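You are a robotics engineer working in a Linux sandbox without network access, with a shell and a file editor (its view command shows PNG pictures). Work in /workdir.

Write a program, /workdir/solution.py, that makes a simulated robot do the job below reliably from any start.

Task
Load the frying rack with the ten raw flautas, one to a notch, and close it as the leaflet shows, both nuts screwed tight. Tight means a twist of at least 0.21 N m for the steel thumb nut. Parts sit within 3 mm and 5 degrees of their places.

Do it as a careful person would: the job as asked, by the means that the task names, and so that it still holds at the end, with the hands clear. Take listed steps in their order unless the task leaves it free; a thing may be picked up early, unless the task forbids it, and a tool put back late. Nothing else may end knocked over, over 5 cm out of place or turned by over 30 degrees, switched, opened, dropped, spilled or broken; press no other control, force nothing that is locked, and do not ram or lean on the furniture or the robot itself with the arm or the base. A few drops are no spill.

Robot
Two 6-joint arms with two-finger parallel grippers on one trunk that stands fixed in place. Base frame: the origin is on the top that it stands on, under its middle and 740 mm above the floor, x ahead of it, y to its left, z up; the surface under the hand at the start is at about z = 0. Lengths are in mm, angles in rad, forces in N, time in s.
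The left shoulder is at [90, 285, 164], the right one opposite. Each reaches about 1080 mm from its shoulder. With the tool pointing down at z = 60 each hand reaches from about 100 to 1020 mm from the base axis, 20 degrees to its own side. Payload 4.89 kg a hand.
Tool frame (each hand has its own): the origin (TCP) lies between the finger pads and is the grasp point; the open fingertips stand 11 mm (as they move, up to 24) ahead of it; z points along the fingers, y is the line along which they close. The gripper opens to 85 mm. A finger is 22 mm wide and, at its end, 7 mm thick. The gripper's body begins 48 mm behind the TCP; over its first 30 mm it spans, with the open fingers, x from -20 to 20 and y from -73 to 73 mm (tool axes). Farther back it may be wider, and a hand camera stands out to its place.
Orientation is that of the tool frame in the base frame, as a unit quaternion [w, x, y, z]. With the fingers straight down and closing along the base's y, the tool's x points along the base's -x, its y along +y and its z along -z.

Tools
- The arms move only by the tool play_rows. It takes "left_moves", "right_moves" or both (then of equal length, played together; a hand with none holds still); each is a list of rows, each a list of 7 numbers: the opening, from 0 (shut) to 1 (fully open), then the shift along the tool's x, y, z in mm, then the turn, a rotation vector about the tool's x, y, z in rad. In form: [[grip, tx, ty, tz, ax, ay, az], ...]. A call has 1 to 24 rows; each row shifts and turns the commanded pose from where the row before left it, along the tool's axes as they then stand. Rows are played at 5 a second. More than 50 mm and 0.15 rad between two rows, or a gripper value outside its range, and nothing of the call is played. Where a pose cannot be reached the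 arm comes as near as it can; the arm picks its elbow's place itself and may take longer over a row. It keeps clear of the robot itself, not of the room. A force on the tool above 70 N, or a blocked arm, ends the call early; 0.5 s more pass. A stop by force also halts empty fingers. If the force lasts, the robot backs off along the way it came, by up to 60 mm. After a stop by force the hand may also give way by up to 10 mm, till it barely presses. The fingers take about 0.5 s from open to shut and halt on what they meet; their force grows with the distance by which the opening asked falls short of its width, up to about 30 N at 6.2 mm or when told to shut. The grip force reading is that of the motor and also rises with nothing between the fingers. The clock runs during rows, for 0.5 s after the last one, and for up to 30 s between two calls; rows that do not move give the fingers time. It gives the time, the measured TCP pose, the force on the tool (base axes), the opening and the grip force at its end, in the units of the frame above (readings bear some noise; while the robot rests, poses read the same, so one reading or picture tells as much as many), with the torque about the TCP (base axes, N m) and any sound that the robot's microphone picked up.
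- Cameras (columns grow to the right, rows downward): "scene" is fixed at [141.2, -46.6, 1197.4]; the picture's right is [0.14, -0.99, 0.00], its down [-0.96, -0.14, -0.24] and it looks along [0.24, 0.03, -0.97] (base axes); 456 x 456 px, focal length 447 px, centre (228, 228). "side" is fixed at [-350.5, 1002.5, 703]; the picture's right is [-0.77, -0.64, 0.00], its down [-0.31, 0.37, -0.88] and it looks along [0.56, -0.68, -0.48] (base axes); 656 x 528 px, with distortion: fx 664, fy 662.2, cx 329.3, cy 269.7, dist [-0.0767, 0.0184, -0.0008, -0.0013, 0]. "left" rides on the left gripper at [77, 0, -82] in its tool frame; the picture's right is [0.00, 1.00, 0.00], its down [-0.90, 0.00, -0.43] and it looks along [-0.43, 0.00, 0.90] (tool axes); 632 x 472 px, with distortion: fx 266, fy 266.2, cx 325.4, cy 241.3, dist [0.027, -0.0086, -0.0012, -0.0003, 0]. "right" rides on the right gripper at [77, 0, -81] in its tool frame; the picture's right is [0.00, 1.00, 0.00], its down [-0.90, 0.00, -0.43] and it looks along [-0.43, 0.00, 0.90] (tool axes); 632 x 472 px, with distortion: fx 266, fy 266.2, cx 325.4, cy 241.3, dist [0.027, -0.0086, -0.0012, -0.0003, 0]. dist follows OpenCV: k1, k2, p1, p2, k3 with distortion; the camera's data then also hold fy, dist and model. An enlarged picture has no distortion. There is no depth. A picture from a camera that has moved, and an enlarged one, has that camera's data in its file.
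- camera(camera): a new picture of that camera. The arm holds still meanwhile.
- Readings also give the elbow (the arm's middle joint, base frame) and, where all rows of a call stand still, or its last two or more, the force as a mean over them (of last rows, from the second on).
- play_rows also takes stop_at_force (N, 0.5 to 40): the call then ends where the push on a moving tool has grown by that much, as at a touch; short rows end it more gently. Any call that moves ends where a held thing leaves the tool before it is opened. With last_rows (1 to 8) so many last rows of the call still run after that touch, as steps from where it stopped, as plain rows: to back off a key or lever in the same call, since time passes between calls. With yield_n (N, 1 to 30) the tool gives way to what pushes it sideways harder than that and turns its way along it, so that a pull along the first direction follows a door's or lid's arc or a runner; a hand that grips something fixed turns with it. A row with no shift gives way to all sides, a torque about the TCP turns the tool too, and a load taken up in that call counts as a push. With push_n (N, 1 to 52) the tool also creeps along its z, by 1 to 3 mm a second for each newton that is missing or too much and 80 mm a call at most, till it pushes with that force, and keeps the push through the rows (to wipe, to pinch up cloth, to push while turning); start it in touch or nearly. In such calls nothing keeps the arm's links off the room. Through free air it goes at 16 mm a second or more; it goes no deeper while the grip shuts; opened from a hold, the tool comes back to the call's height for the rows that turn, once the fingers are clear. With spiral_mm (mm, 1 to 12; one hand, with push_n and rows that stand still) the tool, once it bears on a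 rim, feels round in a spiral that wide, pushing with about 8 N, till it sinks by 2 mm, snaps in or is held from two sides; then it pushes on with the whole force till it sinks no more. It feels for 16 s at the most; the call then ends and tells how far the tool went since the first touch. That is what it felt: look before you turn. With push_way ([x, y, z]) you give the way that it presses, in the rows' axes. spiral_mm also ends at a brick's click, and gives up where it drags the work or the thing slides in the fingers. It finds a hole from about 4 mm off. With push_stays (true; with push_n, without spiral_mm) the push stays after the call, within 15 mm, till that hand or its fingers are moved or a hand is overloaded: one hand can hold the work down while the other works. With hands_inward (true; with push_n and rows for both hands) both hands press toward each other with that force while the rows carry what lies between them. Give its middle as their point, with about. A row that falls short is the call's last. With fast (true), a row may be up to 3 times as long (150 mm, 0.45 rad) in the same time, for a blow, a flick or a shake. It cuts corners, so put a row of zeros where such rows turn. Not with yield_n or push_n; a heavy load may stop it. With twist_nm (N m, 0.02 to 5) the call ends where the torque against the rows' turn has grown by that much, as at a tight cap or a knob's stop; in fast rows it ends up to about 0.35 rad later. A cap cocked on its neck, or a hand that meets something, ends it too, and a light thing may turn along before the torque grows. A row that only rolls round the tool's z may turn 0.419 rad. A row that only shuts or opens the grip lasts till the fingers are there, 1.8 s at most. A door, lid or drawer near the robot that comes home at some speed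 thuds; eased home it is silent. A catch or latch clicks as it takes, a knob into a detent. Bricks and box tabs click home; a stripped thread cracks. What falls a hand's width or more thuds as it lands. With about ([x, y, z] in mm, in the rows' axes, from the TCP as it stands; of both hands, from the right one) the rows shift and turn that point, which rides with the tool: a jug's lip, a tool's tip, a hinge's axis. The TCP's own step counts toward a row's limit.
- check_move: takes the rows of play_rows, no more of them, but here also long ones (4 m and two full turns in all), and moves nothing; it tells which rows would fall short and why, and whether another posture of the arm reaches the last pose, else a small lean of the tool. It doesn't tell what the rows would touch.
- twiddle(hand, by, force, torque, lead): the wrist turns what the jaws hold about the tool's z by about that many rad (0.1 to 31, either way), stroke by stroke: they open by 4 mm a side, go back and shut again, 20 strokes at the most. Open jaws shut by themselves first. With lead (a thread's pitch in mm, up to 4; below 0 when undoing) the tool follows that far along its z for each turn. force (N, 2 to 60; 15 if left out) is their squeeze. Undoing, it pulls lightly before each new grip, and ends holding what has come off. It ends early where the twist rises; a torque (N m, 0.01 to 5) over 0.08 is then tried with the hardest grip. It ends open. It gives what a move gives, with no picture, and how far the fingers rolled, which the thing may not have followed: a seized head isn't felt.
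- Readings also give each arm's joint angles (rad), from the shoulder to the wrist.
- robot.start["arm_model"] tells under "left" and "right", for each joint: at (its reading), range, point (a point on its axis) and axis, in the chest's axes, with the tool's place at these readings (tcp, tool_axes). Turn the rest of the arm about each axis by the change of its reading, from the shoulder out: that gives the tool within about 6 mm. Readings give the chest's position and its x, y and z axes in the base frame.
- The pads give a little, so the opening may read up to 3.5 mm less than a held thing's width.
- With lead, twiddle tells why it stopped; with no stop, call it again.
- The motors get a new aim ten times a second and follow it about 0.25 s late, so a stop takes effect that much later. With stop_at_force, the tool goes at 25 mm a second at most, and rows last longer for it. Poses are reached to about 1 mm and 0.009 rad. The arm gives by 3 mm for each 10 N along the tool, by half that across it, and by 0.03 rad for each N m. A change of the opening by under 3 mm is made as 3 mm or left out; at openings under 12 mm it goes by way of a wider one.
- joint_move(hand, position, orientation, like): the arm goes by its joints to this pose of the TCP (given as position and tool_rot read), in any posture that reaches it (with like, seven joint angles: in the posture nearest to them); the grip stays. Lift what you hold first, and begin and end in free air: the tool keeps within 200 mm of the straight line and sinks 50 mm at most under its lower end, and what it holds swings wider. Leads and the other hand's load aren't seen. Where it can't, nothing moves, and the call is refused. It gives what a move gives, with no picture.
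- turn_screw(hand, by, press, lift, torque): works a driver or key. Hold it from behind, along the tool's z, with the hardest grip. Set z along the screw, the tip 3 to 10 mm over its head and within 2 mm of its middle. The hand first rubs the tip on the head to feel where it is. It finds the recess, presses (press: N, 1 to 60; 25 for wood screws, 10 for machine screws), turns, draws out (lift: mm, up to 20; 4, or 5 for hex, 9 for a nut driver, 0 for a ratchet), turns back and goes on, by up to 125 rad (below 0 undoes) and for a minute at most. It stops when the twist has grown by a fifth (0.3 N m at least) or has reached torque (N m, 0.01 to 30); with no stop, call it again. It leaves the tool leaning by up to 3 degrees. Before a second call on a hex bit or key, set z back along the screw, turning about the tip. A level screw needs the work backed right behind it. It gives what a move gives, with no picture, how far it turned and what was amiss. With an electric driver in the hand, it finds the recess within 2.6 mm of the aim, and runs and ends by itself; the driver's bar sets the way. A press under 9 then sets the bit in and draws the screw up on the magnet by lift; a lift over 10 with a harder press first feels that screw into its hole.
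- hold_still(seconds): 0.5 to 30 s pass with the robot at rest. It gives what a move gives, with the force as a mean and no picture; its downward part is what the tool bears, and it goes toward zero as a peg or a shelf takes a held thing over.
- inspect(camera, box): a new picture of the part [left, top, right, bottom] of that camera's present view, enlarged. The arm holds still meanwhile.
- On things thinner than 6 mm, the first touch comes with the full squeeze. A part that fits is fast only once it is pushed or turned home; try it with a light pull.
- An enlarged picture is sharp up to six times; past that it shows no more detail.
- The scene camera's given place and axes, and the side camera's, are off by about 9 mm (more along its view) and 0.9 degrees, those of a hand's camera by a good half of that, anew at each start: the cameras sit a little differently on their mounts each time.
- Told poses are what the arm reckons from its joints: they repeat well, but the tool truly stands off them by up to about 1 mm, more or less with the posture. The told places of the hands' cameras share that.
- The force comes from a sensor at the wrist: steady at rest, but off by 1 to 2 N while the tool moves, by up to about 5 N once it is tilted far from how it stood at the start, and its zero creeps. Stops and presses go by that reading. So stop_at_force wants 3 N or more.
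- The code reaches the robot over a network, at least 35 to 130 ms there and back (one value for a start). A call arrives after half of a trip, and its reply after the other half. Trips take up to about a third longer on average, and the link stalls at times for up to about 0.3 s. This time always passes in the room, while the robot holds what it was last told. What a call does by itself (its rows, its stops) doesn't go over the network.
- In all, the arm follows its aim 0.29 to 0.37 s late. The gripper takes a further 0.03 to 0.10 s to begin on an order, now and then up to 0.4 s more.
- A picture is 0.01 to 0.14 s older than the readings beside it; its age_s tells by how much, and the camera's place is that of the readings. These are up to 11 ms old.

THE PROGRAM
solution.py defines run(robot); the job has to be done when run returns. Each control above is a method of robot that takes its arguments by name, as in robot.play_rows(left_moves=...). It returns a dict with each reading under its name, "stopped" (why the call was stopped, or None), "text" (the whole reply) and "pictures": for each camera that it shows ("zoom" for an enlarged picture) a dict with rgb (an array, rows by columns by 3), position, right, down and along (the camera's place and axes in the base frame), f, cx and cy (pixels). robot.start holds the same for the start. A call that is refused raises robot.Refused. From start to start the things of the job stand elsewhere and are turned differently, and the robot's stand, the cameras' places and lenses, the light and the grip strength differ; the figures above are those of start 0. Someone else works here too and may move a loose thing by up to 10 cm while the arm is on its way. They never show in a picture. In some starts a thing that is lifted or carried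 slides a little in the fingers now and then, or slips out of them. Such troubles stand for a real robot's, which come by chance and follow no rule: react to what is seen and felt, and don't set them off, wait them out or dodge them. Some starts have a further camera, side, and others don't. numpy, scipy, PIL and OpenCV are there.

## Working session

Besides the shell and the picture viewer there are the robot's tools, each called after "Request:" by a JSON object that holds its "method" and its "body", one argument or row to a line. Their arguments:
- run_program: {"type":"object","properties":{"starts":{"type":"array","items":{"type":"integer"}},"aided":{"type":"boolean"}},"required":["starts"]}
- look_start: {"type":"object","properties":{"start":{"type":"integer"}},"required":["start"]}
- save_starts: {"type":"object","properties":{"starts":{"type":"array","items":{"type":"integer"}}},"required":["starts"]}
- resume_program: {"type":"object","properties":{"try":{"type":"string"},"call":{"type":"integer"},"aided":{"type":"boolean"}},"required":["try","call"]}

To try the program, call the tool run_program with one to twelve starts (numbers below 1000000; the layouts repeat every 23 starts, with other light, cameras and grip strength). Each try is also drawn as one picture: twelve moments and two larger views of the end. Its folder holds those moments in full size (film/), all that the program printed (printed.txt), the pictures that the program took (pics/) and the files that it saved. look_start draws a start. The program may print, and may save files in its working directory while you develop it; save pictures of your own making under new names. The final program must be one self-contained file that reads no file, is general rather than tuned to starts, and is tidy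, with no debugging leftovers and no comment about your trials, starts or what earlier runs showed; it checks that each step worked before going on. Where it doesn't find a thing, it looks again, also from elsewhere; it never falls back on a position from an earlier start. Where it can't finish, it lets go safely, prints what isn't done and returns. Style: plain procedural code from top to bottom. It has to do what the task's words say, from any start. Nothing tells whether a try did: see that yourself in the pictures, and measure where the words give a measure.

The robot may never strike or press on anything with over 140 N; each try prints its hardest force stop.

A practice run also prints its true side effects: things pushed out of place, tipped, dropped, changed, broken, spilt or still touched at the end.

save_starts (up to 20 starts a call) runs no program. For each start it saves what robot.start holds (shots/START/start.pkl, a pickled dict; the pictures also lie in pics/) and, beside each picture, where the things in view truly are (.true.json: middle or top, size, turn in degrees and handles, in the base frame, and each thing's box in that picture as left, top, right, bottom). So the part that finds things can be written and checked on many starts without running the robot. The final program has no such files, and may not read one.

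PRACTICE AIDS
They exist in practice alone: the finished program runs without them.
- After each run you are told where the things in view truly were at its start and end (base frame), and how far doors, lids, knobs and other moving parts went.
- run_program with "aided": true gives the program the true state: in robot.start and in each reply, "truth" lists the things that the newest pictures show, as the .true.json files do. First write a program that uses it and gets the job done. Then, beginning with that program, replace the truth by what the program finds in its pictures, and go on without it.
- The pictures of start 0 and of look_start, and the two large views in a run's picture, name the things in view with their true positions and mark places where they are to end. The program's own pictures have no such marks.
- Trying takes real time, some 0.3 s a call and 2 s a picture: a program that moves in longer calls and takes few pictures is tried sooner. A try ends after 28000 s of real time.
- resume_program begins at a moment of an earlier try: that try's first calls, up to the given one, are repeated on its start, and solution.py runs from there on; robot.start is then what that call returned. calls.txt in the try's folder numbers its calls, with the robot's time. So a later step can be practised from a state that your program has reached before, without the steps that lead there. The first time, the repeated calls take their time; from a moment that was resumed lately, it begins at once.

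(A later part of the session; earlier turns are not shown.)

```bash
cd /workdir && cat src/c_arms.py src/d_vision.py
```

```text
# ---------------------------------------------------------------- the arms
SIDE = {"right": 1.0, "left": -1.0}
FULL_OPENING = 85.0
WRIST_TO_TCP, WRIST_OUT, WRIST_SIDE = 242.0, 100.0, 133.5
CAMERA = shift(77, 0, -82) @ turn(y=-0.444) @ turn(z=np.pi / 2)  # as told, in the tool's frame
TABLE = box(-500, 1500, -1500, 1500, -100, 0)
BACK_WALL = dict(box(0, 400, -1500, 1500, -300, 900), frame=shift(515) @ turn(y=0.47) @ shift(200, 0, 300))
CAMERA_POLE = box(-200, 55, -110, 110, 0, 1200)
RACK_ROOM = box(60, 600, -350, 400, 0, POST_TOP)


def call(name, **arguments):
    try:
        reply = getattr(S["robot"], name)(**arguments)
    except S["robot"].Refused as refusal:
        raise Setback("%s was refused: %s" % (name, refusal))
    if "left_position" in reply:
        S["reading"] = reply
    if S["held"]:
        S["held"]["frame"] = tool() @ S["held"]["in hand"]
    return reply


def reading(name):
    """A reading of the hand that is at work."""
    return np.array(S["reading"][S["hand"] + "_" + name], float)


def tool():
    return shift(*reading("position")) @ turn(*Rotation.from_quat(np.roll(reading("tool_rot"), -1)).as_rotvec())


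def shoulder():
    return S["shoulders"][S["hand"]]


def posture(T):
    """The arm's swing and the wrist's roll at a tool frame, and the wrist's joints; None where it can't get there."""
    mirror = np.array([1, SIDE[S["hand"]], 1])
    along, across = T[:3, 2] * mirror, T[:3, 1] * mirror * mirror[1]
    wrist = (T[:3, 3] - shoulder()) * mirror - WRIST_TO_TCP * along
    if norm(wrist[:2]) < WRIST_SIDE + 25:
        return None
    swing = np.arctan2(wrist[1], wrist[0]) - np.arcsin(WRIST_SIDE / norm(wrist[:2]))
    side = np.array([-np.sin(swing), np.cos(swing), 0])
    axis = unit(np.cross(along, side))
    zero = unit(side - along * (side @ along))
    roll = np.arctan2(np.cross(zero, across) @ along, zero @ across)
    joints = np.array([wrist, wrist - WRIST_OUT * axis, wrist - WRIST_OUT * axis - WRIST_SIDE * side])
    if abs(roll) > 2.95 or not 145 < norm(joints[2]) < 800:
        return None
    return swing, roll, shoulder() + joints * mirror


def fingertip(width):
    return np.interp(width, [20, 26, 38, 60, 85], [24, 23.4, 22, 18.5, 11])


def fingers(width):
    """The gripper as far as its camera sees it, in the tool's frame."""
    tip, y = fingertip(width), width / 2
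    steps = [(11, y, y + 7, tip - 7, tip), (11, y, y + 13.5, tip - 28, tip - 7), (11, y, y + 19, tip - 37, tip - 28),
             (20, 7, y + 30, tip - 48, tip - 37), (20, 7, y / 2 + 46, -40, tip - 48), (20, 7, y / 4 + 62, -75, -40)]
    return [box(-x, x, s * y0, s * y1, z0, z1) for x, y0, y1, z0, z1 in steps for s in (-1, 1)]


def skin(solids, step):
    """Points all over the surface of solids."""
    points = []
    for solid in solids:
        half = solid["half"]
        p = np.stack(np.meshgrid(*[np.linspace(-h, h, int(2 * h / step) + 2) for h in half]), -1).reshape(-1, 3)
        p = p[(abs(p) > half - 0.01).any(1)]
        if solid["round"]:
            p[:, :2] = unit(p[:, :2]) * abs(p[:, :2]).max(1)[:, None]
        points.append(apply(solid["frame"], p))
    return np.concatenate(points)


@functools.lru_cache(None)
def hand_skin(width):
    palm = [box(-30, 30, -40, 40, -95, -48)]
    body = [rod(np.eye(4), 42, -200, -95), box(62, 102, -22, 22, -112, -77), box(30, 80, -16, 16, -126, -100)]
    return np.concatenate([skin(fingers(width)[:6], 4), skin(fingers(width)[6:] + palm, 6), skin(body, 11)])


@functools.lru_cache(None)
def kind_skin(kind):
    return skin(SHAPES[kind], 5 if kind in ("spacer", "nut", "flauta") else 9)


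def part_skin(part):
    return apply(part["frame"], kind_skin(part["kind"]))


def gap(points, solids, most=30.0):
    """The least distance between points and solids, up to most."""
    tree = cKDTree(points) if len(solids) > 12 else None
    for solid in solids:
        near = points
        if tree and norm(solid["half"]) < 200:
            near = points[tree.query_ball_point(solid["frame"][:3, 3], max(norm(solid["half"]) + most, 0))]
        if len(near):
            most = min(most, distance(solid, near).min())
    return most


def obstacles(*left_out):
    feet = [rod(shift(x, y), 68, 0, 230) for x, y, _ in S["shoulders"].values()]
    return [TABLE, BACK_WALL, CAMERA_POLE] + feet + solids_but(S["held"], *left_out)


def clearance(T, width, solids, loaded=False):
    """How far the hand, its wrist and maybe its load keep from solids at a tool frame; below 0 if they hit or the
    arm can't get there."""
    arm, points = posture(T), hand_skin(round(width))
    if arm is None:
        return -99.0
    if loaded and S["held"]:
        points = np.concatenate([points, apply(S["held"]["in hand"], kind_skin(S["held"]["kind"]))])
    return min(gap(apply(T, points), solids), gap(arm[2], solids, 92.0) - 62)


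def path(start, end, step):
    """Tool frames along a straight way that bends round the arm's own foot and keeps the wrist from winding up."""
    (lean0, yaw0), (lean1, yaw1) = lean_and_yaw(start), lean_and_yaw(end)
    arms = posture(start), posture(end)
    about = SIDE[S["hand"]] * (arms[1][0] - arms[0][0] - arms[1][1] + arms[0][1]) if all(arms) else 0.0
    yaw1 = yaw0 + about + wrap(yaw1 - yaw0 - about)
    a, b = start[:3, 3] - shoulder(), end[:3, 3] - shoulder()

    def point(share):
        p = a + share * (b - a)
        return shoulder() + p * np.append([max(1.0, min(norm(a[:2]), norm(b[:2])) / norm(p[:2]))] * 2, 1)

    length = 20 * norm(np.diff([point(share) for share in np.linspace(0, 1, 21)], axis=0)).max()
    n = int(np.ceil(max(length, 320 * np.hypot(yaw1 - yaw0, norm(lean1 - lean0)) * (1 + norm(lean0) / 3)) / step - 0.01))
    return [shift(*point(share)) @ turn(*lean0 + share * (lean1 - lean0)) @ turn(z=yaw0 + share * (yaw1 - yaw0)) @ DOWN
            for share in np.arange(1, n + 1) / max(n, 1)]


def route(stations, step):
    stations = [aim()] + list(stations)
    return [frame for a, b in zip(stations, stations[1:]) for frame in path(a, b, step)]


def aim():
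    """The tool frame that the arm was last told to take; the one that it reads strays a little from it."""
    return S["aim"].setdefault(S["hand"], tool())


def reckon(share):
    """Brings the aim nearer to the reading by a share, or onto it where the two can't belong together."""
    error = inverse(aim()) @ tool()
    if norm(error[:3, 3]) > 2.2 or norm(rotvec(error)) > 0.02:
        share = 1.0
    S["aim"][S["hand"]] = aim() @ shift(*share * error[:3, 3]) @ turn(*share * rotvec(error))


def rows_for(frames):
    steps = [inverse(a) @ b for a, b in zip([aim()] + frames, frames)]
    grip = S["opening"][S["hand"]] / FULL_OPENING
    return [[grip, *map(float, step[:3, 3]), *map(float, rotvec(step))] for step in steps]


def play(frames, **options):
    """Moves the hand through frames, one to a row. Gives whether a force stopped it."""
    frames = frames + (frames[-1:] or [aim()])
    rows, way, stopped = rows_for(frames), unit(frames[-1][:3, 3] - aim()[:3, 3]), None
    while rows and not stopped:
        stopped = call("play_rows", **{S["hand"] + "_moves": rows[:24]}, **options)["stopped"]
        rows = rows[24:]
    S["aim"][S["hand"]] = frames[-1]
    if stopped:
        S["aim"][S["hand"]] = shift(*way * (way @ (tool() - frames[-1])[:3, 3])) @ frames[-1]
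        reckon(0.0)
    if S["held"] and not holds(S["held"]):
        raise Setback("the %s left the fingers" % S["held"]["kind"])
    return bool(stopped)


def move(*stations):
    """Moves the hand through free air, straight from station to station."""
    for _ in range(2):
        if play(route(stations, 30.0 if S["held"] else 44.0)):
            raise Setback("the hand was stopped on its way")
        reckon(0.4)
        if norm(tool()[:3, 3] - stations[-1][:3, 3]) < 3:
            return
        stations = stations[-1:]
    raise Setback("the hand didn't get where it was sent")


def raised(T, z):
    return shift(z=max(z - T[2, 3], 0)) @ T


def travel(goal):
    """Moves the hand to a tool frame by the lowest way that is clear, wherever the rack may have got to."""
    start, solids, ways = aim(), obstacles() + [RACK_ROOM], []
    for z in np.arange(min(start[2, 3], goal[2, 3], 400), 450, 20):
        over, least = [raised(start, z), raised(goal, z)], 30.0
        for T in over + path(*over, 35.0):
            least = min(least, clearance(T, S["opening"][S["hand"]], solids, loaded=True))
            if least < 0:
                break
        ways.append((least + z / 1000, over))
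        if least > 15:
            break
    move(*max(ways, key=lambda way: way[0])[1], goal)


def reachable(*stations):
    """Whether the arm gets through these tool frames without coming too near the robot itself."""
    frames = route([raised(tool(), 230), raised(stations[0], 230), *stations], 120.0)
    frames = frames[::-(len(frames) // 25 + 1)][::-1]
    return not frames or not any("fall short" in key for key in call("check_move", **{S["hand"] + "_moves": rows_for(frames)}))


def feel(goal, force, step=5.0):
    """Moves the hand to a tool frame close by, in short steps. Gives whether it met something with that force."""
    return play(route([goal], step), stop_at_force=force)


def set_opening(width):
    S["opening"][S["hand"]] = float(width)
    call("play_rows", **{S["hand"] + "_moves": [[width / FULL_OPENING, 0, 0, 0, 0, 0, 0]] * 2})


def park(wide=False):
    """Takes the hand aside; wide swings the whole arm out of the other one's way."""
    side = SIDE[S["hand"]]
    goal = pointing([190, -820 * side, 350], -1.3 * side) if wide else pointing([430, -480 * side, 330], 0)
    if norm(tool()[:3, 3] - goal[:3, 3]) > 10:
        travel(goal)


def use(hand, wide=False):
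    """Puts a hand to work, with the other one out of its way."""
    S["hand"] = "left" if hand == "right" else "right"
    park(wide)
    S["hand"] = hand
# ---------------------------------------------------------------- pictures
# A picture is a dict with rgb, the camera's frame, f, its centre, and the edges found in it.
BINS = 12


def camera_frame(T):
    return T @ CAMERA @ S["mount"][S["hand"]]


def shoot(points, margin):
    """An enlarged picture from the hand's camera that shows these points with a margin round them."""
    points = apply(inverse(camera_frame(tool())), np.reshape(points, (-1, 3)))
    lens, depth = S["lens"][S["hand"]], np.maximum(points[:, 2:], 40.0)
    low = ((points[:, :2] - margin) * lens["f"] / depth).min(0)
    high = ((points[:, :2] + margin) * lens["f"] / depth).max(0)
    size = np.array(lens["rgb"].shape[1::-1])
    half = size * np.clip(max((high - low) / size), 1 / 6, 1) / 2
    middle = np.clip((low + high) / 2 + [lens["cx"], lens["cy"]], half, size - half)
    corners = [int(round(v)) for v in (*middle - half, *middle + half)]
    zoom = call("inspect", camera=S["hand"], box=corners)["pictures"]["zoom"]
    axes = Rotation.from_matrix(np.column_stack([zoom["right"], zoom["down"], zoom["along"]]))
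    T = shift(*reading("position")) @ turn(*axes.as_rotvec()) @ turn(*-rotvec(CAMERA))
    hands = [dict(solid, frame=T @ solid["frame"], half=solid["half"] + 1) for solid in fingers(reading("width"))]
    return dict(rgb=zoom["rgb"], tool=T, frame=camera_frame(T), f=zoom["f"], hands=hands,
                centre=np.array([zoom["cx"], zoom["cy"]]) - 0.5)


def project(picture, points):
    p = apply(inverse(picture["frame"]), points)
    return picture["centre"] + picture["f"] * p[..., :2] / np.maximum(p[..., 2:], 1.0)


def on_level(picture, pixels, z):
    """Where the rays through pixels meet the level z."""
    eye = picture["frame"][:3, 3]
    rays = np.insert((pixels - picture["centre"]) / picture["f"], 2, 1.0, axis=-1) @ picture["frame"][:3, :3].T
    return eye + rays * (z - eye[2]) / np.minimum(rays[..., 2:], -1e-3)


def in_view(picture, pixels, border=3):
    return ((pixels > border) & (pixels < np.array(picture["rgb"].shape[1::-1]) - 1 - border)).all(-1)


def sample(image, pixels):
    pixels = np.float32(pixels).reshape(1, -1, 2)
    rows = [cv2.remap(image, pixels[:, i:i + 30000], None, cv2.INTER_LINEAR, borderMode=cv2.BORDER_REPLICATE)[0]
            for i in range(0, pixels.shape[1], 30000)]
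    return np.concatenate(rows)


def yellowness(rgb):
    return np.minimum(rgb[..., 0], rgb[..., 1]) - rgb[..., 2]


def find_edges(image, light, blur, contrast):
    """Points on the edges in an image, finer than a pixel, and the directions in which the edges run."""
    image, light = cv2.GaussianBlur(image, (0, 0), blur), cv2.GaussianBlur(light, (0, 0), 1.2 + blur)
    gx, gy = cv2.Sobel(image, -1, 1, 0) / 8, cv2.Sobel(image, -1, 0, 1) / 8
    xx, yy, xy = (gx * gx).mean(2), (gy * gy).mean(2), (gx * gy).mean(2)
    strength = np.sqrt((xx + yy + np.hypot(xx - yy, 2 * xy)) / 2)
    noise = np.percentile(strength[(light > 5) & (light < 245)], 35)
    v, u = np.nonzero(strength > np.maximum(2.3 * noise, contrast * light / 2.5 / np.hypot(blur, 1)))
    angle = np.arctan2(2 * xy[v, u], (xx - yy)[v, u]) / 2
    pixels, across = np.stack([u, v], 1), np.stack([np.cos(angle), np.sin(angle)], 1)
    before, here, after = sample(strength, pixels - across), strength[v, u], sample(strength, pixels + across)
    beside = np.minimum(*(sample(strength, pixels + side * 3.5 * blur * across) for side in (-1, 1)))
    peak = (here > before) & (here >= after) & (here - beside > 1.6 * noise) & (here > 1.6 * beside)
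    offset = (after - before)[peak] / (4 * here - 2 * before - 2 * after)[peak]
    return pixels[peak] + offset[:, None] * across[peak], across[peak] @ [[0, 1], [-1, 0]]


def bin_of(ways):
    return np.int32(np.round(np.arctan2(ways[..., 1], ways[..., 0]) / np.pi * BINS)) % BINS


def edge_gaps(pixels, ways, size):
    """For each direction an image of how far the nearest edge that runs that way is."""
    pixels = np.int32(np.round(pixels))
    inside = ((pixels >= 0) & (pixels < size)).all(1)
    (u, v), angle = pixels[inside].T, np.arctan2(ways[inside, 1], ways[inside, 0]) / np.pi * BINS
    blank = np.ones((BINS, size[1], size[0]), np.uint8)
    for near in (-0.6, 0, 0.6):
        blank[np.int32(np.round(angle + near)) % BINS, v, u] = 0
    return np.stack([np.minimum(cv2.distanceTransform(b, cv2.DIST_L2, 3), 999) for b in blank])


def keyed(pixels, ways):
    """Edge points with their directions as further coordinates, so that nearness takes both."""
    return np.column_stack([pixels, 3 * (ways[:, 0] ** 2 - ways[:, 1] ** 2), 6 * ways[:, 0] * ways[:, 1]])


def edges(picture, part):
    """The edges of a picture that suit a part; they are worked out once."""
    name = "dough edges" if part["kind"] == "flauta" else "edges"
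    if name not in picture:
        rgb = np.float32(picture["rgb"])
        light = rgb.mean(2)
        if name == "edges":
            pixels, ways = find_edges(rgb, light, 0.8, 0.04)
        else:
            blur = np.clip(1.1 / pixel_size(picture, part["frame"][:3, 3]), 1.0, 4.0)
            pixels, ways = find_edges(np.dstack([yellowness(rgb), 0.35 * light]), light + 40, blur, 0.07)
        picture[name] = dict(pixels=pixels, ways=ways, tree=cKDTree(keyed(pixels, ways)),
                             gaps=edge_gaps(pixels, ways, picture["rgb"].shape[1::-1]))
    return picture[name]


def pixel_size(picture, point):
    return max(apply(inverse(picture["frame"]), point)[2], 40.0) / picture["f"]


def seen_outline(picture, part, others):
    """The part's outline, as far as it should show in a picture."""
    step = STEP.get(part["kind"], 3.5)
    points, ways = outline(part, picture["frame"][:3, 3], step, list(others) + picture["hands"])
    shows = in_view(picture, project(picture, points))
    return points[shows], ways[shows]


def trace(picture, points, ways):
    pixels = project(picture, points)
    return pixels, unit(project(picture, points + 0.1 * ways) - pixels)


def match(picture, part, points, ways):
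    """For points of an outline: the way across it in the picture, and how many pixels that way the nearest edge lies."""
    pixels, runs = trace(picture, points, ways)
    found, across = edges(picture, part), runs @ [[0, -1], [1, 0]]
    nearest = found["tree"].query(keyed(pixels, runs))[1]
    step = found["pixels"][nearest] - pixels
    miss = (step * across).sum(1)
    alike = abs((found["ways"][nearest] * runs).sum(1)) > 0.9
    return across, np.where(alike & (abs((step * runs).sum(1)) < 1.5 + abs(miss) / 2), miss, 999.0)


def leeway(picture, part):
    """How many pixels an edge may lie off the part's outline."""
    return max(0.8, part.get("play", ROUGHNESS.get(part["kind"], 0.25)) / pixel_size(picture, place_of(part)))


def likeness(picture, part, others=()):
    """The share of the part's outline that a picture shows; edges of all directions have to show."""
    points, ways = seen_outline(picture, part, others)
    if len(points) < 12:
        return 0.0
    across, miss = match(picture, part, points, ways)
    shown = np.exp(-(miss / leeway(picture, part) / 1.7) ** 2)
    length = norm(project(picture, points + ways) - project(picture, points))
    angles = np.arange(8) * np.pi / 8
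    weights = length * (np.stack([np.cos(angles), np.sin(angles)], 1) @ across.T) ** 6
    worst = min((weights @ shown + 0.5 * length.mean()) / (weights.sum(1) + length.mean()))
    score = np.sqrt(worst * (length @ shown) / length.sum())
    return float(score * coloured(picture, part, others) if part["kind"] in ("flauta", "tray") else score)


def coloured(picture, part, others):
    """The share of a flauta's back that has the colour of dough in a picture, or of the tray's top that is red."""
    eye = picture["frame"][:3, 3]
    if part["kind"] == "flauta":
        points = apply(part["frame"], [[x, 0, 0] for x in range(-60, 61, 4)])
        points = points + 12 * unit(eye - points)
    else:
        points = apply(part["frame"], [[x, y, 8] for x in range(-135, 136, 15) for y in range(-140, 141, 20)])
    points = points[~hidden(points, eye, list(others) + picture["hands"], 0.5) & in_view(picture, project(picture, points))]
    if not len(points):
        return 0.0
    colours = sample(np.float32(picture["rgb"]), project(picture, points))
    red, green, _ = colours.T
    return np.mean((yellowness(colours) > 0.1 * red) & (red > 0.97 * green) if part["kind"] == "flauta" else red > 1.45 * green)


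def nudged(frame, about, change):
    """A frame shifted and turned by six numbers along and round the axes of another."""
    return about @ shift(*change[:3]) @ turn(*change[3:]) @ inverse(about) @ frame


def slopes(picture, points, about, slack):
    """How far the points move in the picture for each of the six nudges, by its slack."""
    pixels = project(picture, points)
    return np.stack([project(picture, apply(nudged(np.eye(4), about, 0.01 * change), points)) - pixels
                     for change in np.diag(slack)], -1) * 100


def fit(part, pictures, slack, about=None, others=()):
    """Moves a part till its outline lies on the edges in the pictures. Slack is how far it may be off, along and
    round the axes of the frame about (the base's axes at the part if left out). Gives the part with its likeness."""
    about = shift(*part["frame"][:3, 3]) if about is None else about
    slack, change, random = np.array(slack, float), np.zeros(6), np.random.default_rng(0)
    views = [(p, *seen_outline(p, part, others)) for p in pictures]
    views = [view for view in views if len(view[1]) >= 12]
    if not views:
        return dict(part, likeness=0.0)
    linear = []
    for picture, points, ways in views:
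        some = random.permutation(len(points))[:250]
        pixels, runs = trace(picture, points[some], ways[some])
        linear.append((picture, pixels, bin_of(runs), slopes(picture, points[some], about, slack)))
    guesses = np.zeros((1, 6))
    for spread in (1.0, 0.45, 0.2, 0.09):
        guesses = np.repeat(guesses, 600 // len(guesses), 0)
        guesses[1:] += random.normal(0, spread, (len(guesses) - 1, 6)) * (slack > 0)
        worth = -0.004 * (guesses ** 2).sum(1)
        for picture, pixels, bins, slope in linear:
            gaps, size = edges(picture, part)["gaps"], np.array(picture["rgb"].shape[1::-1]) - 1
            u, v = np.int32(np.clip(pixels[:, :, None] + slope @ guesses.T + 0.5, 0, size[:, None])).transpose(1, 0, 2)
            width = max(leeway(picture, part), 0.25 * spread * np.sqrt((slope ** 2).sum((1, 2)).mean()))
            worth += (1 / (1 + (gaps[bins[:, None], v, u] / width) ** 2)).mean(0) / len(linear)
        guesses = guesses[np.argsort(-worth)[:12]]
    change = guesses[0]
    for width in (3.0, 2.0, 1.5, 1.0, 1.0, 1.0, 1.0):
        moved = dict(part, frame=nudged(part["frame"], about, change * slack))
        normal, pull = np.eye(6), -change
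        for picture, _, _ in views:
            points, ways = seen_outline(picture, moved, others)
            if len(points):
                across, miss = match(picture, part, points, ways)
                rows = np.einsum("ij,ijk->ik", across, slopes(picture, points, about, slack))
                allowed = leeway(picture, part)
                weight = np.exp(-(miss / allowed / width / 1.7) ** 2) / allowed ** 2 / 4
                normal, pull = normal + (rows.T * weight) @ rows, pull + (rows.T * weight) @ miss
        change = change + np.linalg.solve(normal, pull)
    part = dict(part, frame=nudged(part["frame"], about, change * slack))
    return dict(part, likeness=min(likeness(picture, part, others) for picture, _, _ in views))


def sweep(picture, guesses, reach, count):
    """Slides parts that all stand at one spot over the level, by up to reach. Gives the places that suit the picture
    best, as parts with a rough likeness."""
    kind, middle = guesses[0]["kind"], guesses[0]["frame"][:3, 3]
    size = max(norm(s["frame"][:3, 3]) + norm(s["half"]) for s in SHAPES[kind])
    cell = 2.0 if size > 100 else 1.0
    n, pad, level = int(reach / cell), int((size + 30) / cell), middle[2] + LEVEL.get(kind, 0)
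    corner = middle[:2] - (n + pad) * cell

    def flattened(pixels, runs):
        spots = on_level(picture, pixels, level)[:, :2]
        return (spots - corner) / cell, unit(on_level(picture, pixels + runs, level)[:, :2] - spots)

    found = edges(picture, guesses[0])
    gaps = edge_gaps(*flattened(found["pixels"], found["ways"]), (2 * (n + pad) + 1,) * 2)
    nearness = np.uint16(40 * np.exp(-(gaps / 1.8) ** 2))
    best, which = np.zeros((2 * n + 1,) * 2), np.zeros((2 * n + 1,) * 2, int)
    for k, guess in enumerate(guesses):
        cells, runs = flattened(*trace(picture, *outline(guess, picture["frame"][:3, 3], 2.5 * STEP.get(kind, 3.5))))
        total = np.zeros(best.shape, np.uint16)
        for (u, v), b in zip(np.clip(np.int32(np.round(cells)) - n, 0, 2 * pad), bin_of(runs)):
            total += nearness[b, v:v + 2 * n + 1, u:u + 2 * n + 1]
        share = total / (40 * len(cells))
        which[share > best] = k
        best = np.maximum(best, share)
    v, u = np.nonzero(best == ndimage.maximum_filter(best, int(11 / cell)))
    return [dict(guesses[which[v[i], u[i]]], likeness=best[v[i], u[i]],
                 frame=shift((u[i] - n) * cell, (v[i] - n) * cell) @ guesses[which[v[i], u[i]]]["frame"])
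            for i in np.argsort(-best[v, u])[:count]]


STEP = {"spacer": 1.5, "nut": 1.5, "flauta": 2.5}  # between the points of an outline
ROUGHNESS = {"flauta": 1.7, "nut": 0.3}  # how far true edges stray from the shape
LEVEL = {"base": 8, "tier": 8, "grid": 8, "handle": 5}  # the height of most edges in the part's frame
```

```bash
cd /workdir && cat src/e_find.py
```

```text
# ---------------------------------------------------------------- finding things
COUNT = {"base": 1, "tray": 1, "grid": 1, "tier": 1, "handle": 1, "spacer": 4, "nut": 2, "flauta": 10}
LEAST_LIKENESS = {"base": 0.5, "tray": 0.5, "grid": 0.55, "tier": 0.55, "handle": 0.5, "spacer": 0.6, "nut": 0.58,
                  "flauta": 0.58}
LEVELS = {"grid": (20, 0, 9), "tier": (20, 0, 9), "handle": (8, 0), "flauta": (8, 0, 22)}  # that a part may rest on
SMALL, PLATES = ("spacer", "nut"), ("grid", "tier", "handle")
DRILL = [(340, 0, 0.25, 0), (270, 1.4, 0.25, 0.35), (330, 1.4, 0.55, -0.3), (270, 0, -0.1, 0), (330, -1.4, 0.55, 0.3),
         (270, -1.4, 0.1, -0.35), (260, 0, 0.5, 0), (300, 0.7, 0.3, 0), (300, -0.7, 0.3, 0)]


def parts_of(*kinds):
    return [part for part in S["parts"] if part["kind"] in kinds]


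def loose(*kinds):
    return [part for part in parts_of(*kinds) if "seat" not in part and part is not S["held"]]


def missing(kind):
    return COUNT[kind] - len(parts_of(kind))


def forget(part):
    S["parts"] = [other for other in S["parts"] if other is not part]
    S["last seen"][part["kind"]] = place_of(part)[:2]


def move_rack(frame):
    S["rack"]["frame"] = flat(*frame[:3, 3], heading(frame))
    for part in S["parts"]:
        if "seat" in part:
            part["frame"] = S["rack"]["frame"] @ part["seat"]


def viewing(target, away, yaw, pitch, aside=0.0):
    """The tool frame at which the camera has a point so far away, above the fingers in its picture."""
    T = pointing([0, 0, 0], yaw, pitch)
    camera = camera_frame(T)
    return shift(*target - away * camera[:3, :3] @ unit(np.array([aside, -0.2, 1.0])) - camera[:3, 3]) @ T


def go_if_clear(goal):
    if clearance(goal, S["opening"][S["hand"]], obstacles(), loaded=True) > 25 and reachable(goal):
        travel(goal)
        return True
    return False


def look_at(target, away, margin, twist=0.0):
    """A picture of a point, from above or as nearly so as the arm allows; None if it allows none."""
    if not S["held"] and target[1] * SIDE[S["hand"]] > 170:
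        use("left" if target[1] > 0 else "right")
    outward = np.arctan2(*(target - shoulder())[1::-1])
    for yaw, pitch in itertools.product((0, 0.7, -0.7), (0.25, 0.45, 0.65, 0.05)):
        if go_if_clear(viewing(target, away, outward + twist + yaw, pitch + 0.3 * abs(twist))):
            return shoot(target, margin)
    return None


def rests(kind):
    """The ways in which a part may rest on the level z = 0, as groups of frames."""
    def turned(frame, n, span=np.pi):
        return [turn(z=angle) @ frame for angle in np.arange(n) * span / n]

    if kind == "spacer":
        return [[shift(z=15)], turned(shift(z=10.5) @ ALONG_X, 15)]
    if kind == "nut":
        return [[shift(z=14)], turned(shift(z=13.5) @ ALONG_X, 24, 2 * np.pi), [shift(z=6) @ turn(x=np.pi)]]
    return [turned(shift(z=11.5), 60)] if kind == "flauta" else [turned(np.eye(4), 90)]


def fitted(part, pictures, slack, others):
    """A part fitted to pictures as one that rests on something."""
    tilt, yaw = (0, 0.1) if part["kind"] in SMALL else (0.02, 0.05) if part["kind"] == "flauta" else (0, 0.02)
    return fit(part, pictures, [slack, slack, slack, tilt, tilt, yaw], others=others)


def refit(part, pictures, slack):
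    """Corrects the place of a part by new pictures. Gives whether they show it."""
    found = fitted(part, pictures, slack, solids_but(part))
    if found["likeness"] < LEAST_LIKENESS[part["kind"]] - 0.08:
        return False
    part.update(found)
    return True


def candidates(picture, kind, spot, level):
    """The parts of a kind that a picture seems to show on a level, the likeliest first."""
    reach, count, keep = (62, 2, 16) if kind in SMALL else (72, 10, 40) if kind == "flauta" else (200, 6, 6)
    tiles = [spot + [x, y, level] for x, y in itertools.product(2 * reach * np.arange(-2, 3), repeat=2)]
    tiles = [tile for tile in tiles if in_view(picture, project(picture, tile), -40)] if reach < 100 else [tiles[12]]
    sought = dict(kind=kind, shape=rack_shape(False, True)) if kind == "base" else dict(kind=kind)
    rough = [part for tile in tiles for group in rests(kind)
             for part in sweep(picture, [dict(sought, frame=shift(*tile) @ T) for T in group], reach, count)]
    covers = ("base", "handle") if kind in PLATES else ("base",) + PLATES
    others = solids_of(part for part in S["parts"] if "seat" in part or part["kind"] in covers and part["kind"] != kind)
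    found = []
    for part in sorted(rough, key=lambda part: -part["likeness"])[:keep]:
        if kind in SMALL and any(distance(SHAPES["tray"][0], apply(inverse(tray["frame"]), place_of(part) * [1, 1, 0])) < 3
                                 for tray in parts_of("tray")):
            ray = picture["frame"][:3, 3] - place_of(part)
            part["frame"] = shift(*ray * 8 / ray[2]) @ part["frame"]
        found.append(fitted(part, [picture], 1.5 if kind in SMALL else 4, [] if kind == "base" else others))
    found = [part for part in found if in_view(picture, project(picture, place_of(part)), 20)]
    return sorted((part for part in found if part["likeness"] > LEAST_LIKENESS[kind]), key=lambda part: -part["likeness"])


def overlap(part, other):
    """Whether two parts would take the same room."""
    if part["kind"] in PLATES and other["kind"] in PLATES:
        return norm(place_of(part) - place_of(other)) < 40
    if "tray" in (part["kind"], other["kind"]):
        return part["kind"] == other["kind"]
    return gap(part_skin(part), solids_of([other])) < -3.5 or norm(place_of(part) - place_of(other)) < 12


def note(part):
    """Adds a part to the known ones, unless a likelier one takes its room or enough likelier ones are known."""
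    rivals = [other for other in S["parts"] if overlap(part, other)]
    peers = loose(*SMALL) if part["kind"] in SMALL else loose(part["kind"])
    if all(any(other is peer for peer in peers) and other["likeness"] < part["likeness"] for other in rivals):
        for other in rivals:
            forget(other)
        S["parts"].append(part)
        if missing(part["kind"]) < 0:
            forget(min(loose(part["kind"]), key=lambda other: other["likeness"]))


def spots(hint, spacing):
    """Points all over the table, the nearest to a hint first."""
    grid = [hint + spacing * np.array([0.87 * i, j + i % 2 / 2]) for i in range(-4, 5) for j in range(-7, 8)]
    grid = np.unique(np.clip([p for p in grid if 0 < p[0] < 600 and abs(p[1]) < 680], [90, -580], [480, 580]), axis=0)
    return [np.append(p, 0) for p in sorted(grid, key=lambda p: norm(p - hint))]


def search(kinds, enough):
    """Looks over the table for parts of these kinds, first where they were last seen, till enough() holds."""
    away, margin, spacing = (400, 150, 230) if kinds[0] in SMALL else (450, 230, 260)
    hint = S["last seen"][next((kind for kind in kinds if missing(kind)), kinds[0])]
    for twist in (0.0, 0.8):
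        for spot in spots(hint, spacing):
            if enough():
                return
            picture = look_at(spot, away, margin, twist)
            for kind in kinds if picture else ():
                for part in loose(kind):
                    shows = in_view(picture, project(picture, part_skin(part))).all()
                    if shows and fitted(part, [picture], 3, solids_but(part))["likeness"] < 0.35:
                        forget(part)
                for level in LEVELS.get(kind, (0,)):
                    if missing(kind) or kind in SMALL:
                        for part in candidates(picture, kind, spot, level):
                            note(part)


def find_rack():
    """Looks for the rack, first where it was last seen."""
    known = S["rack"]["frame"]
    for twist in (0.0, 0.8):
        for spot in spots(known[:2, 3], 260)[:7]:
            picture = look_at(spot, 460, 245, twist)
            found = picture and candidates(picture, "base", spot, 0)
            if found:
                yaw = heading(known) + wrap(heading(found[0]["frame"]) - heading(known), np.pi)
                move_rack(flat(*place_of(found[0])[:2], 0, yaw))
                S["rack is"] = "just found"
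                return
    raise GiveUp("the rack isn't to be found")


def rack_shape(dots, plates):
    """The rack with all that is in it. Its dots, which a load shades, and the plates' edges are looked for as told."""
    load = [dict(solid, seen=solid["seen"] and plates and part["kind"] != "flauta") for part in S["parts"]
            if "seat" in part for solid in solids_of([dict(part, frame=part["seat"])])]
    return [solid if dots or not load else dict(solid, holes=[]) for solid in SHAPES["base"]] + load


def follow_rack(picture, slack, by_posts):
    """Corrects the place of the rack by a picture; by_posts leaves out the plates, which have play on them."""
    def fit_rack(rack, slack, plates):
        rack = dict(rack, shape=rack_shape(True, plates))
        return fit(rack, [picture], [slack, slack, 0.25, 0, 0, slack / 150], others=others)

    others = solids_of(part for part in S["parts"] if "seat" not in part and part is not S["rack"])
    known = flat(*place_of(S["rack"])[:2], S["floor"][S["hand"]], heading(S["rack"]["frame"]))
    found = fit_rack(dict(S["rack"], frame=known), slack, True)
    least = 0.35 if S["rack is"] == "just found" else 0.5
    if likeness(picture, dict(found, shape=rack_shape(False, True), play=1.0), others) < least:
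        S["rack is"] = "lost"
        raise Setback("the rack isn't where it was")
    move_rack((fit_rack(found, 0.5, False) if by_posts else found)["frame"])


def calibrate():
    """Finds how the working hand's camera truly sits, from pictures of the rack from many sides."""
    anchors, sightings = DOTS[[0, 4, 40, 44, 80, 84]], []
    scale = np.array([8, 8, 8, 0.012, 0.012, 0.012])

    def misses(x):
        mount, points = shift(*x[:3]) @ turn(*x[3:6]), apply(flat(*x[6:]), anchors)
        return np.concatenate([0.3 * x[:6] / scale] + [
            (project(dict(picture, frame=picture["tool"] @ CAMERA @ mount), points) - pixels).ravel()
            * pixel_size(picture, points[0]) for picture, pixels in sightings])

    for away, yaw, pitch, aside in DRILL * 3:
        middle = place_of(S["rack"]) + [0, 0, 8]
        outward = np.arctan2(*(middle - shoulder())[1::-1])
        if not go_if_clear(viewing(middle, away, outward / 2 + yaw * SIDE[S["hand"]], pitch, aside * SIDE[S["hand"]])):
            continue
        picture = shoot(middle, 150)
        guesses = [dict(S["rack"], frame=S["rack"]["frame"] @ turn(z=angle)) for angle in (-0.025, 0, 0.025)]
        slack = [3, 3, 5, 0.015, 0.015, 0.02]
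        found = max((fit(part, [picture], slack) for part in sweep(picture, guesses, 35, 6)), key=lambda part: part["likeness"])
        found = fit(found, [picture], slack)
        if found["likeness"] < 0.6:
            find_rack()
            continue
        sightings.append((picture, project(picture, apply(found["frame"], anchors))))
        while True:
            best = least_squares(misses, [0] * 6 + [*place_of(found), heading(found["frame"])],
                                 x_scale=[*scale, 8, 8, 8, 0.012])
            if best.fun.std() < 0.45 or len(sightings) == 1:
                break
            sightings.pop(0)
        S["mount"][S["hand"]] = shift(*best.x[:3]) @ turn(*best.x[3:6])
        move_rack(flat(*best.x[6:]))
        S["floor"][S["hand"]] = best.x[8]
        if len(sightings) >= 6:
            return
    raise GiveUp("the %s camera couldn't be calibrated" % S["hand"])
```

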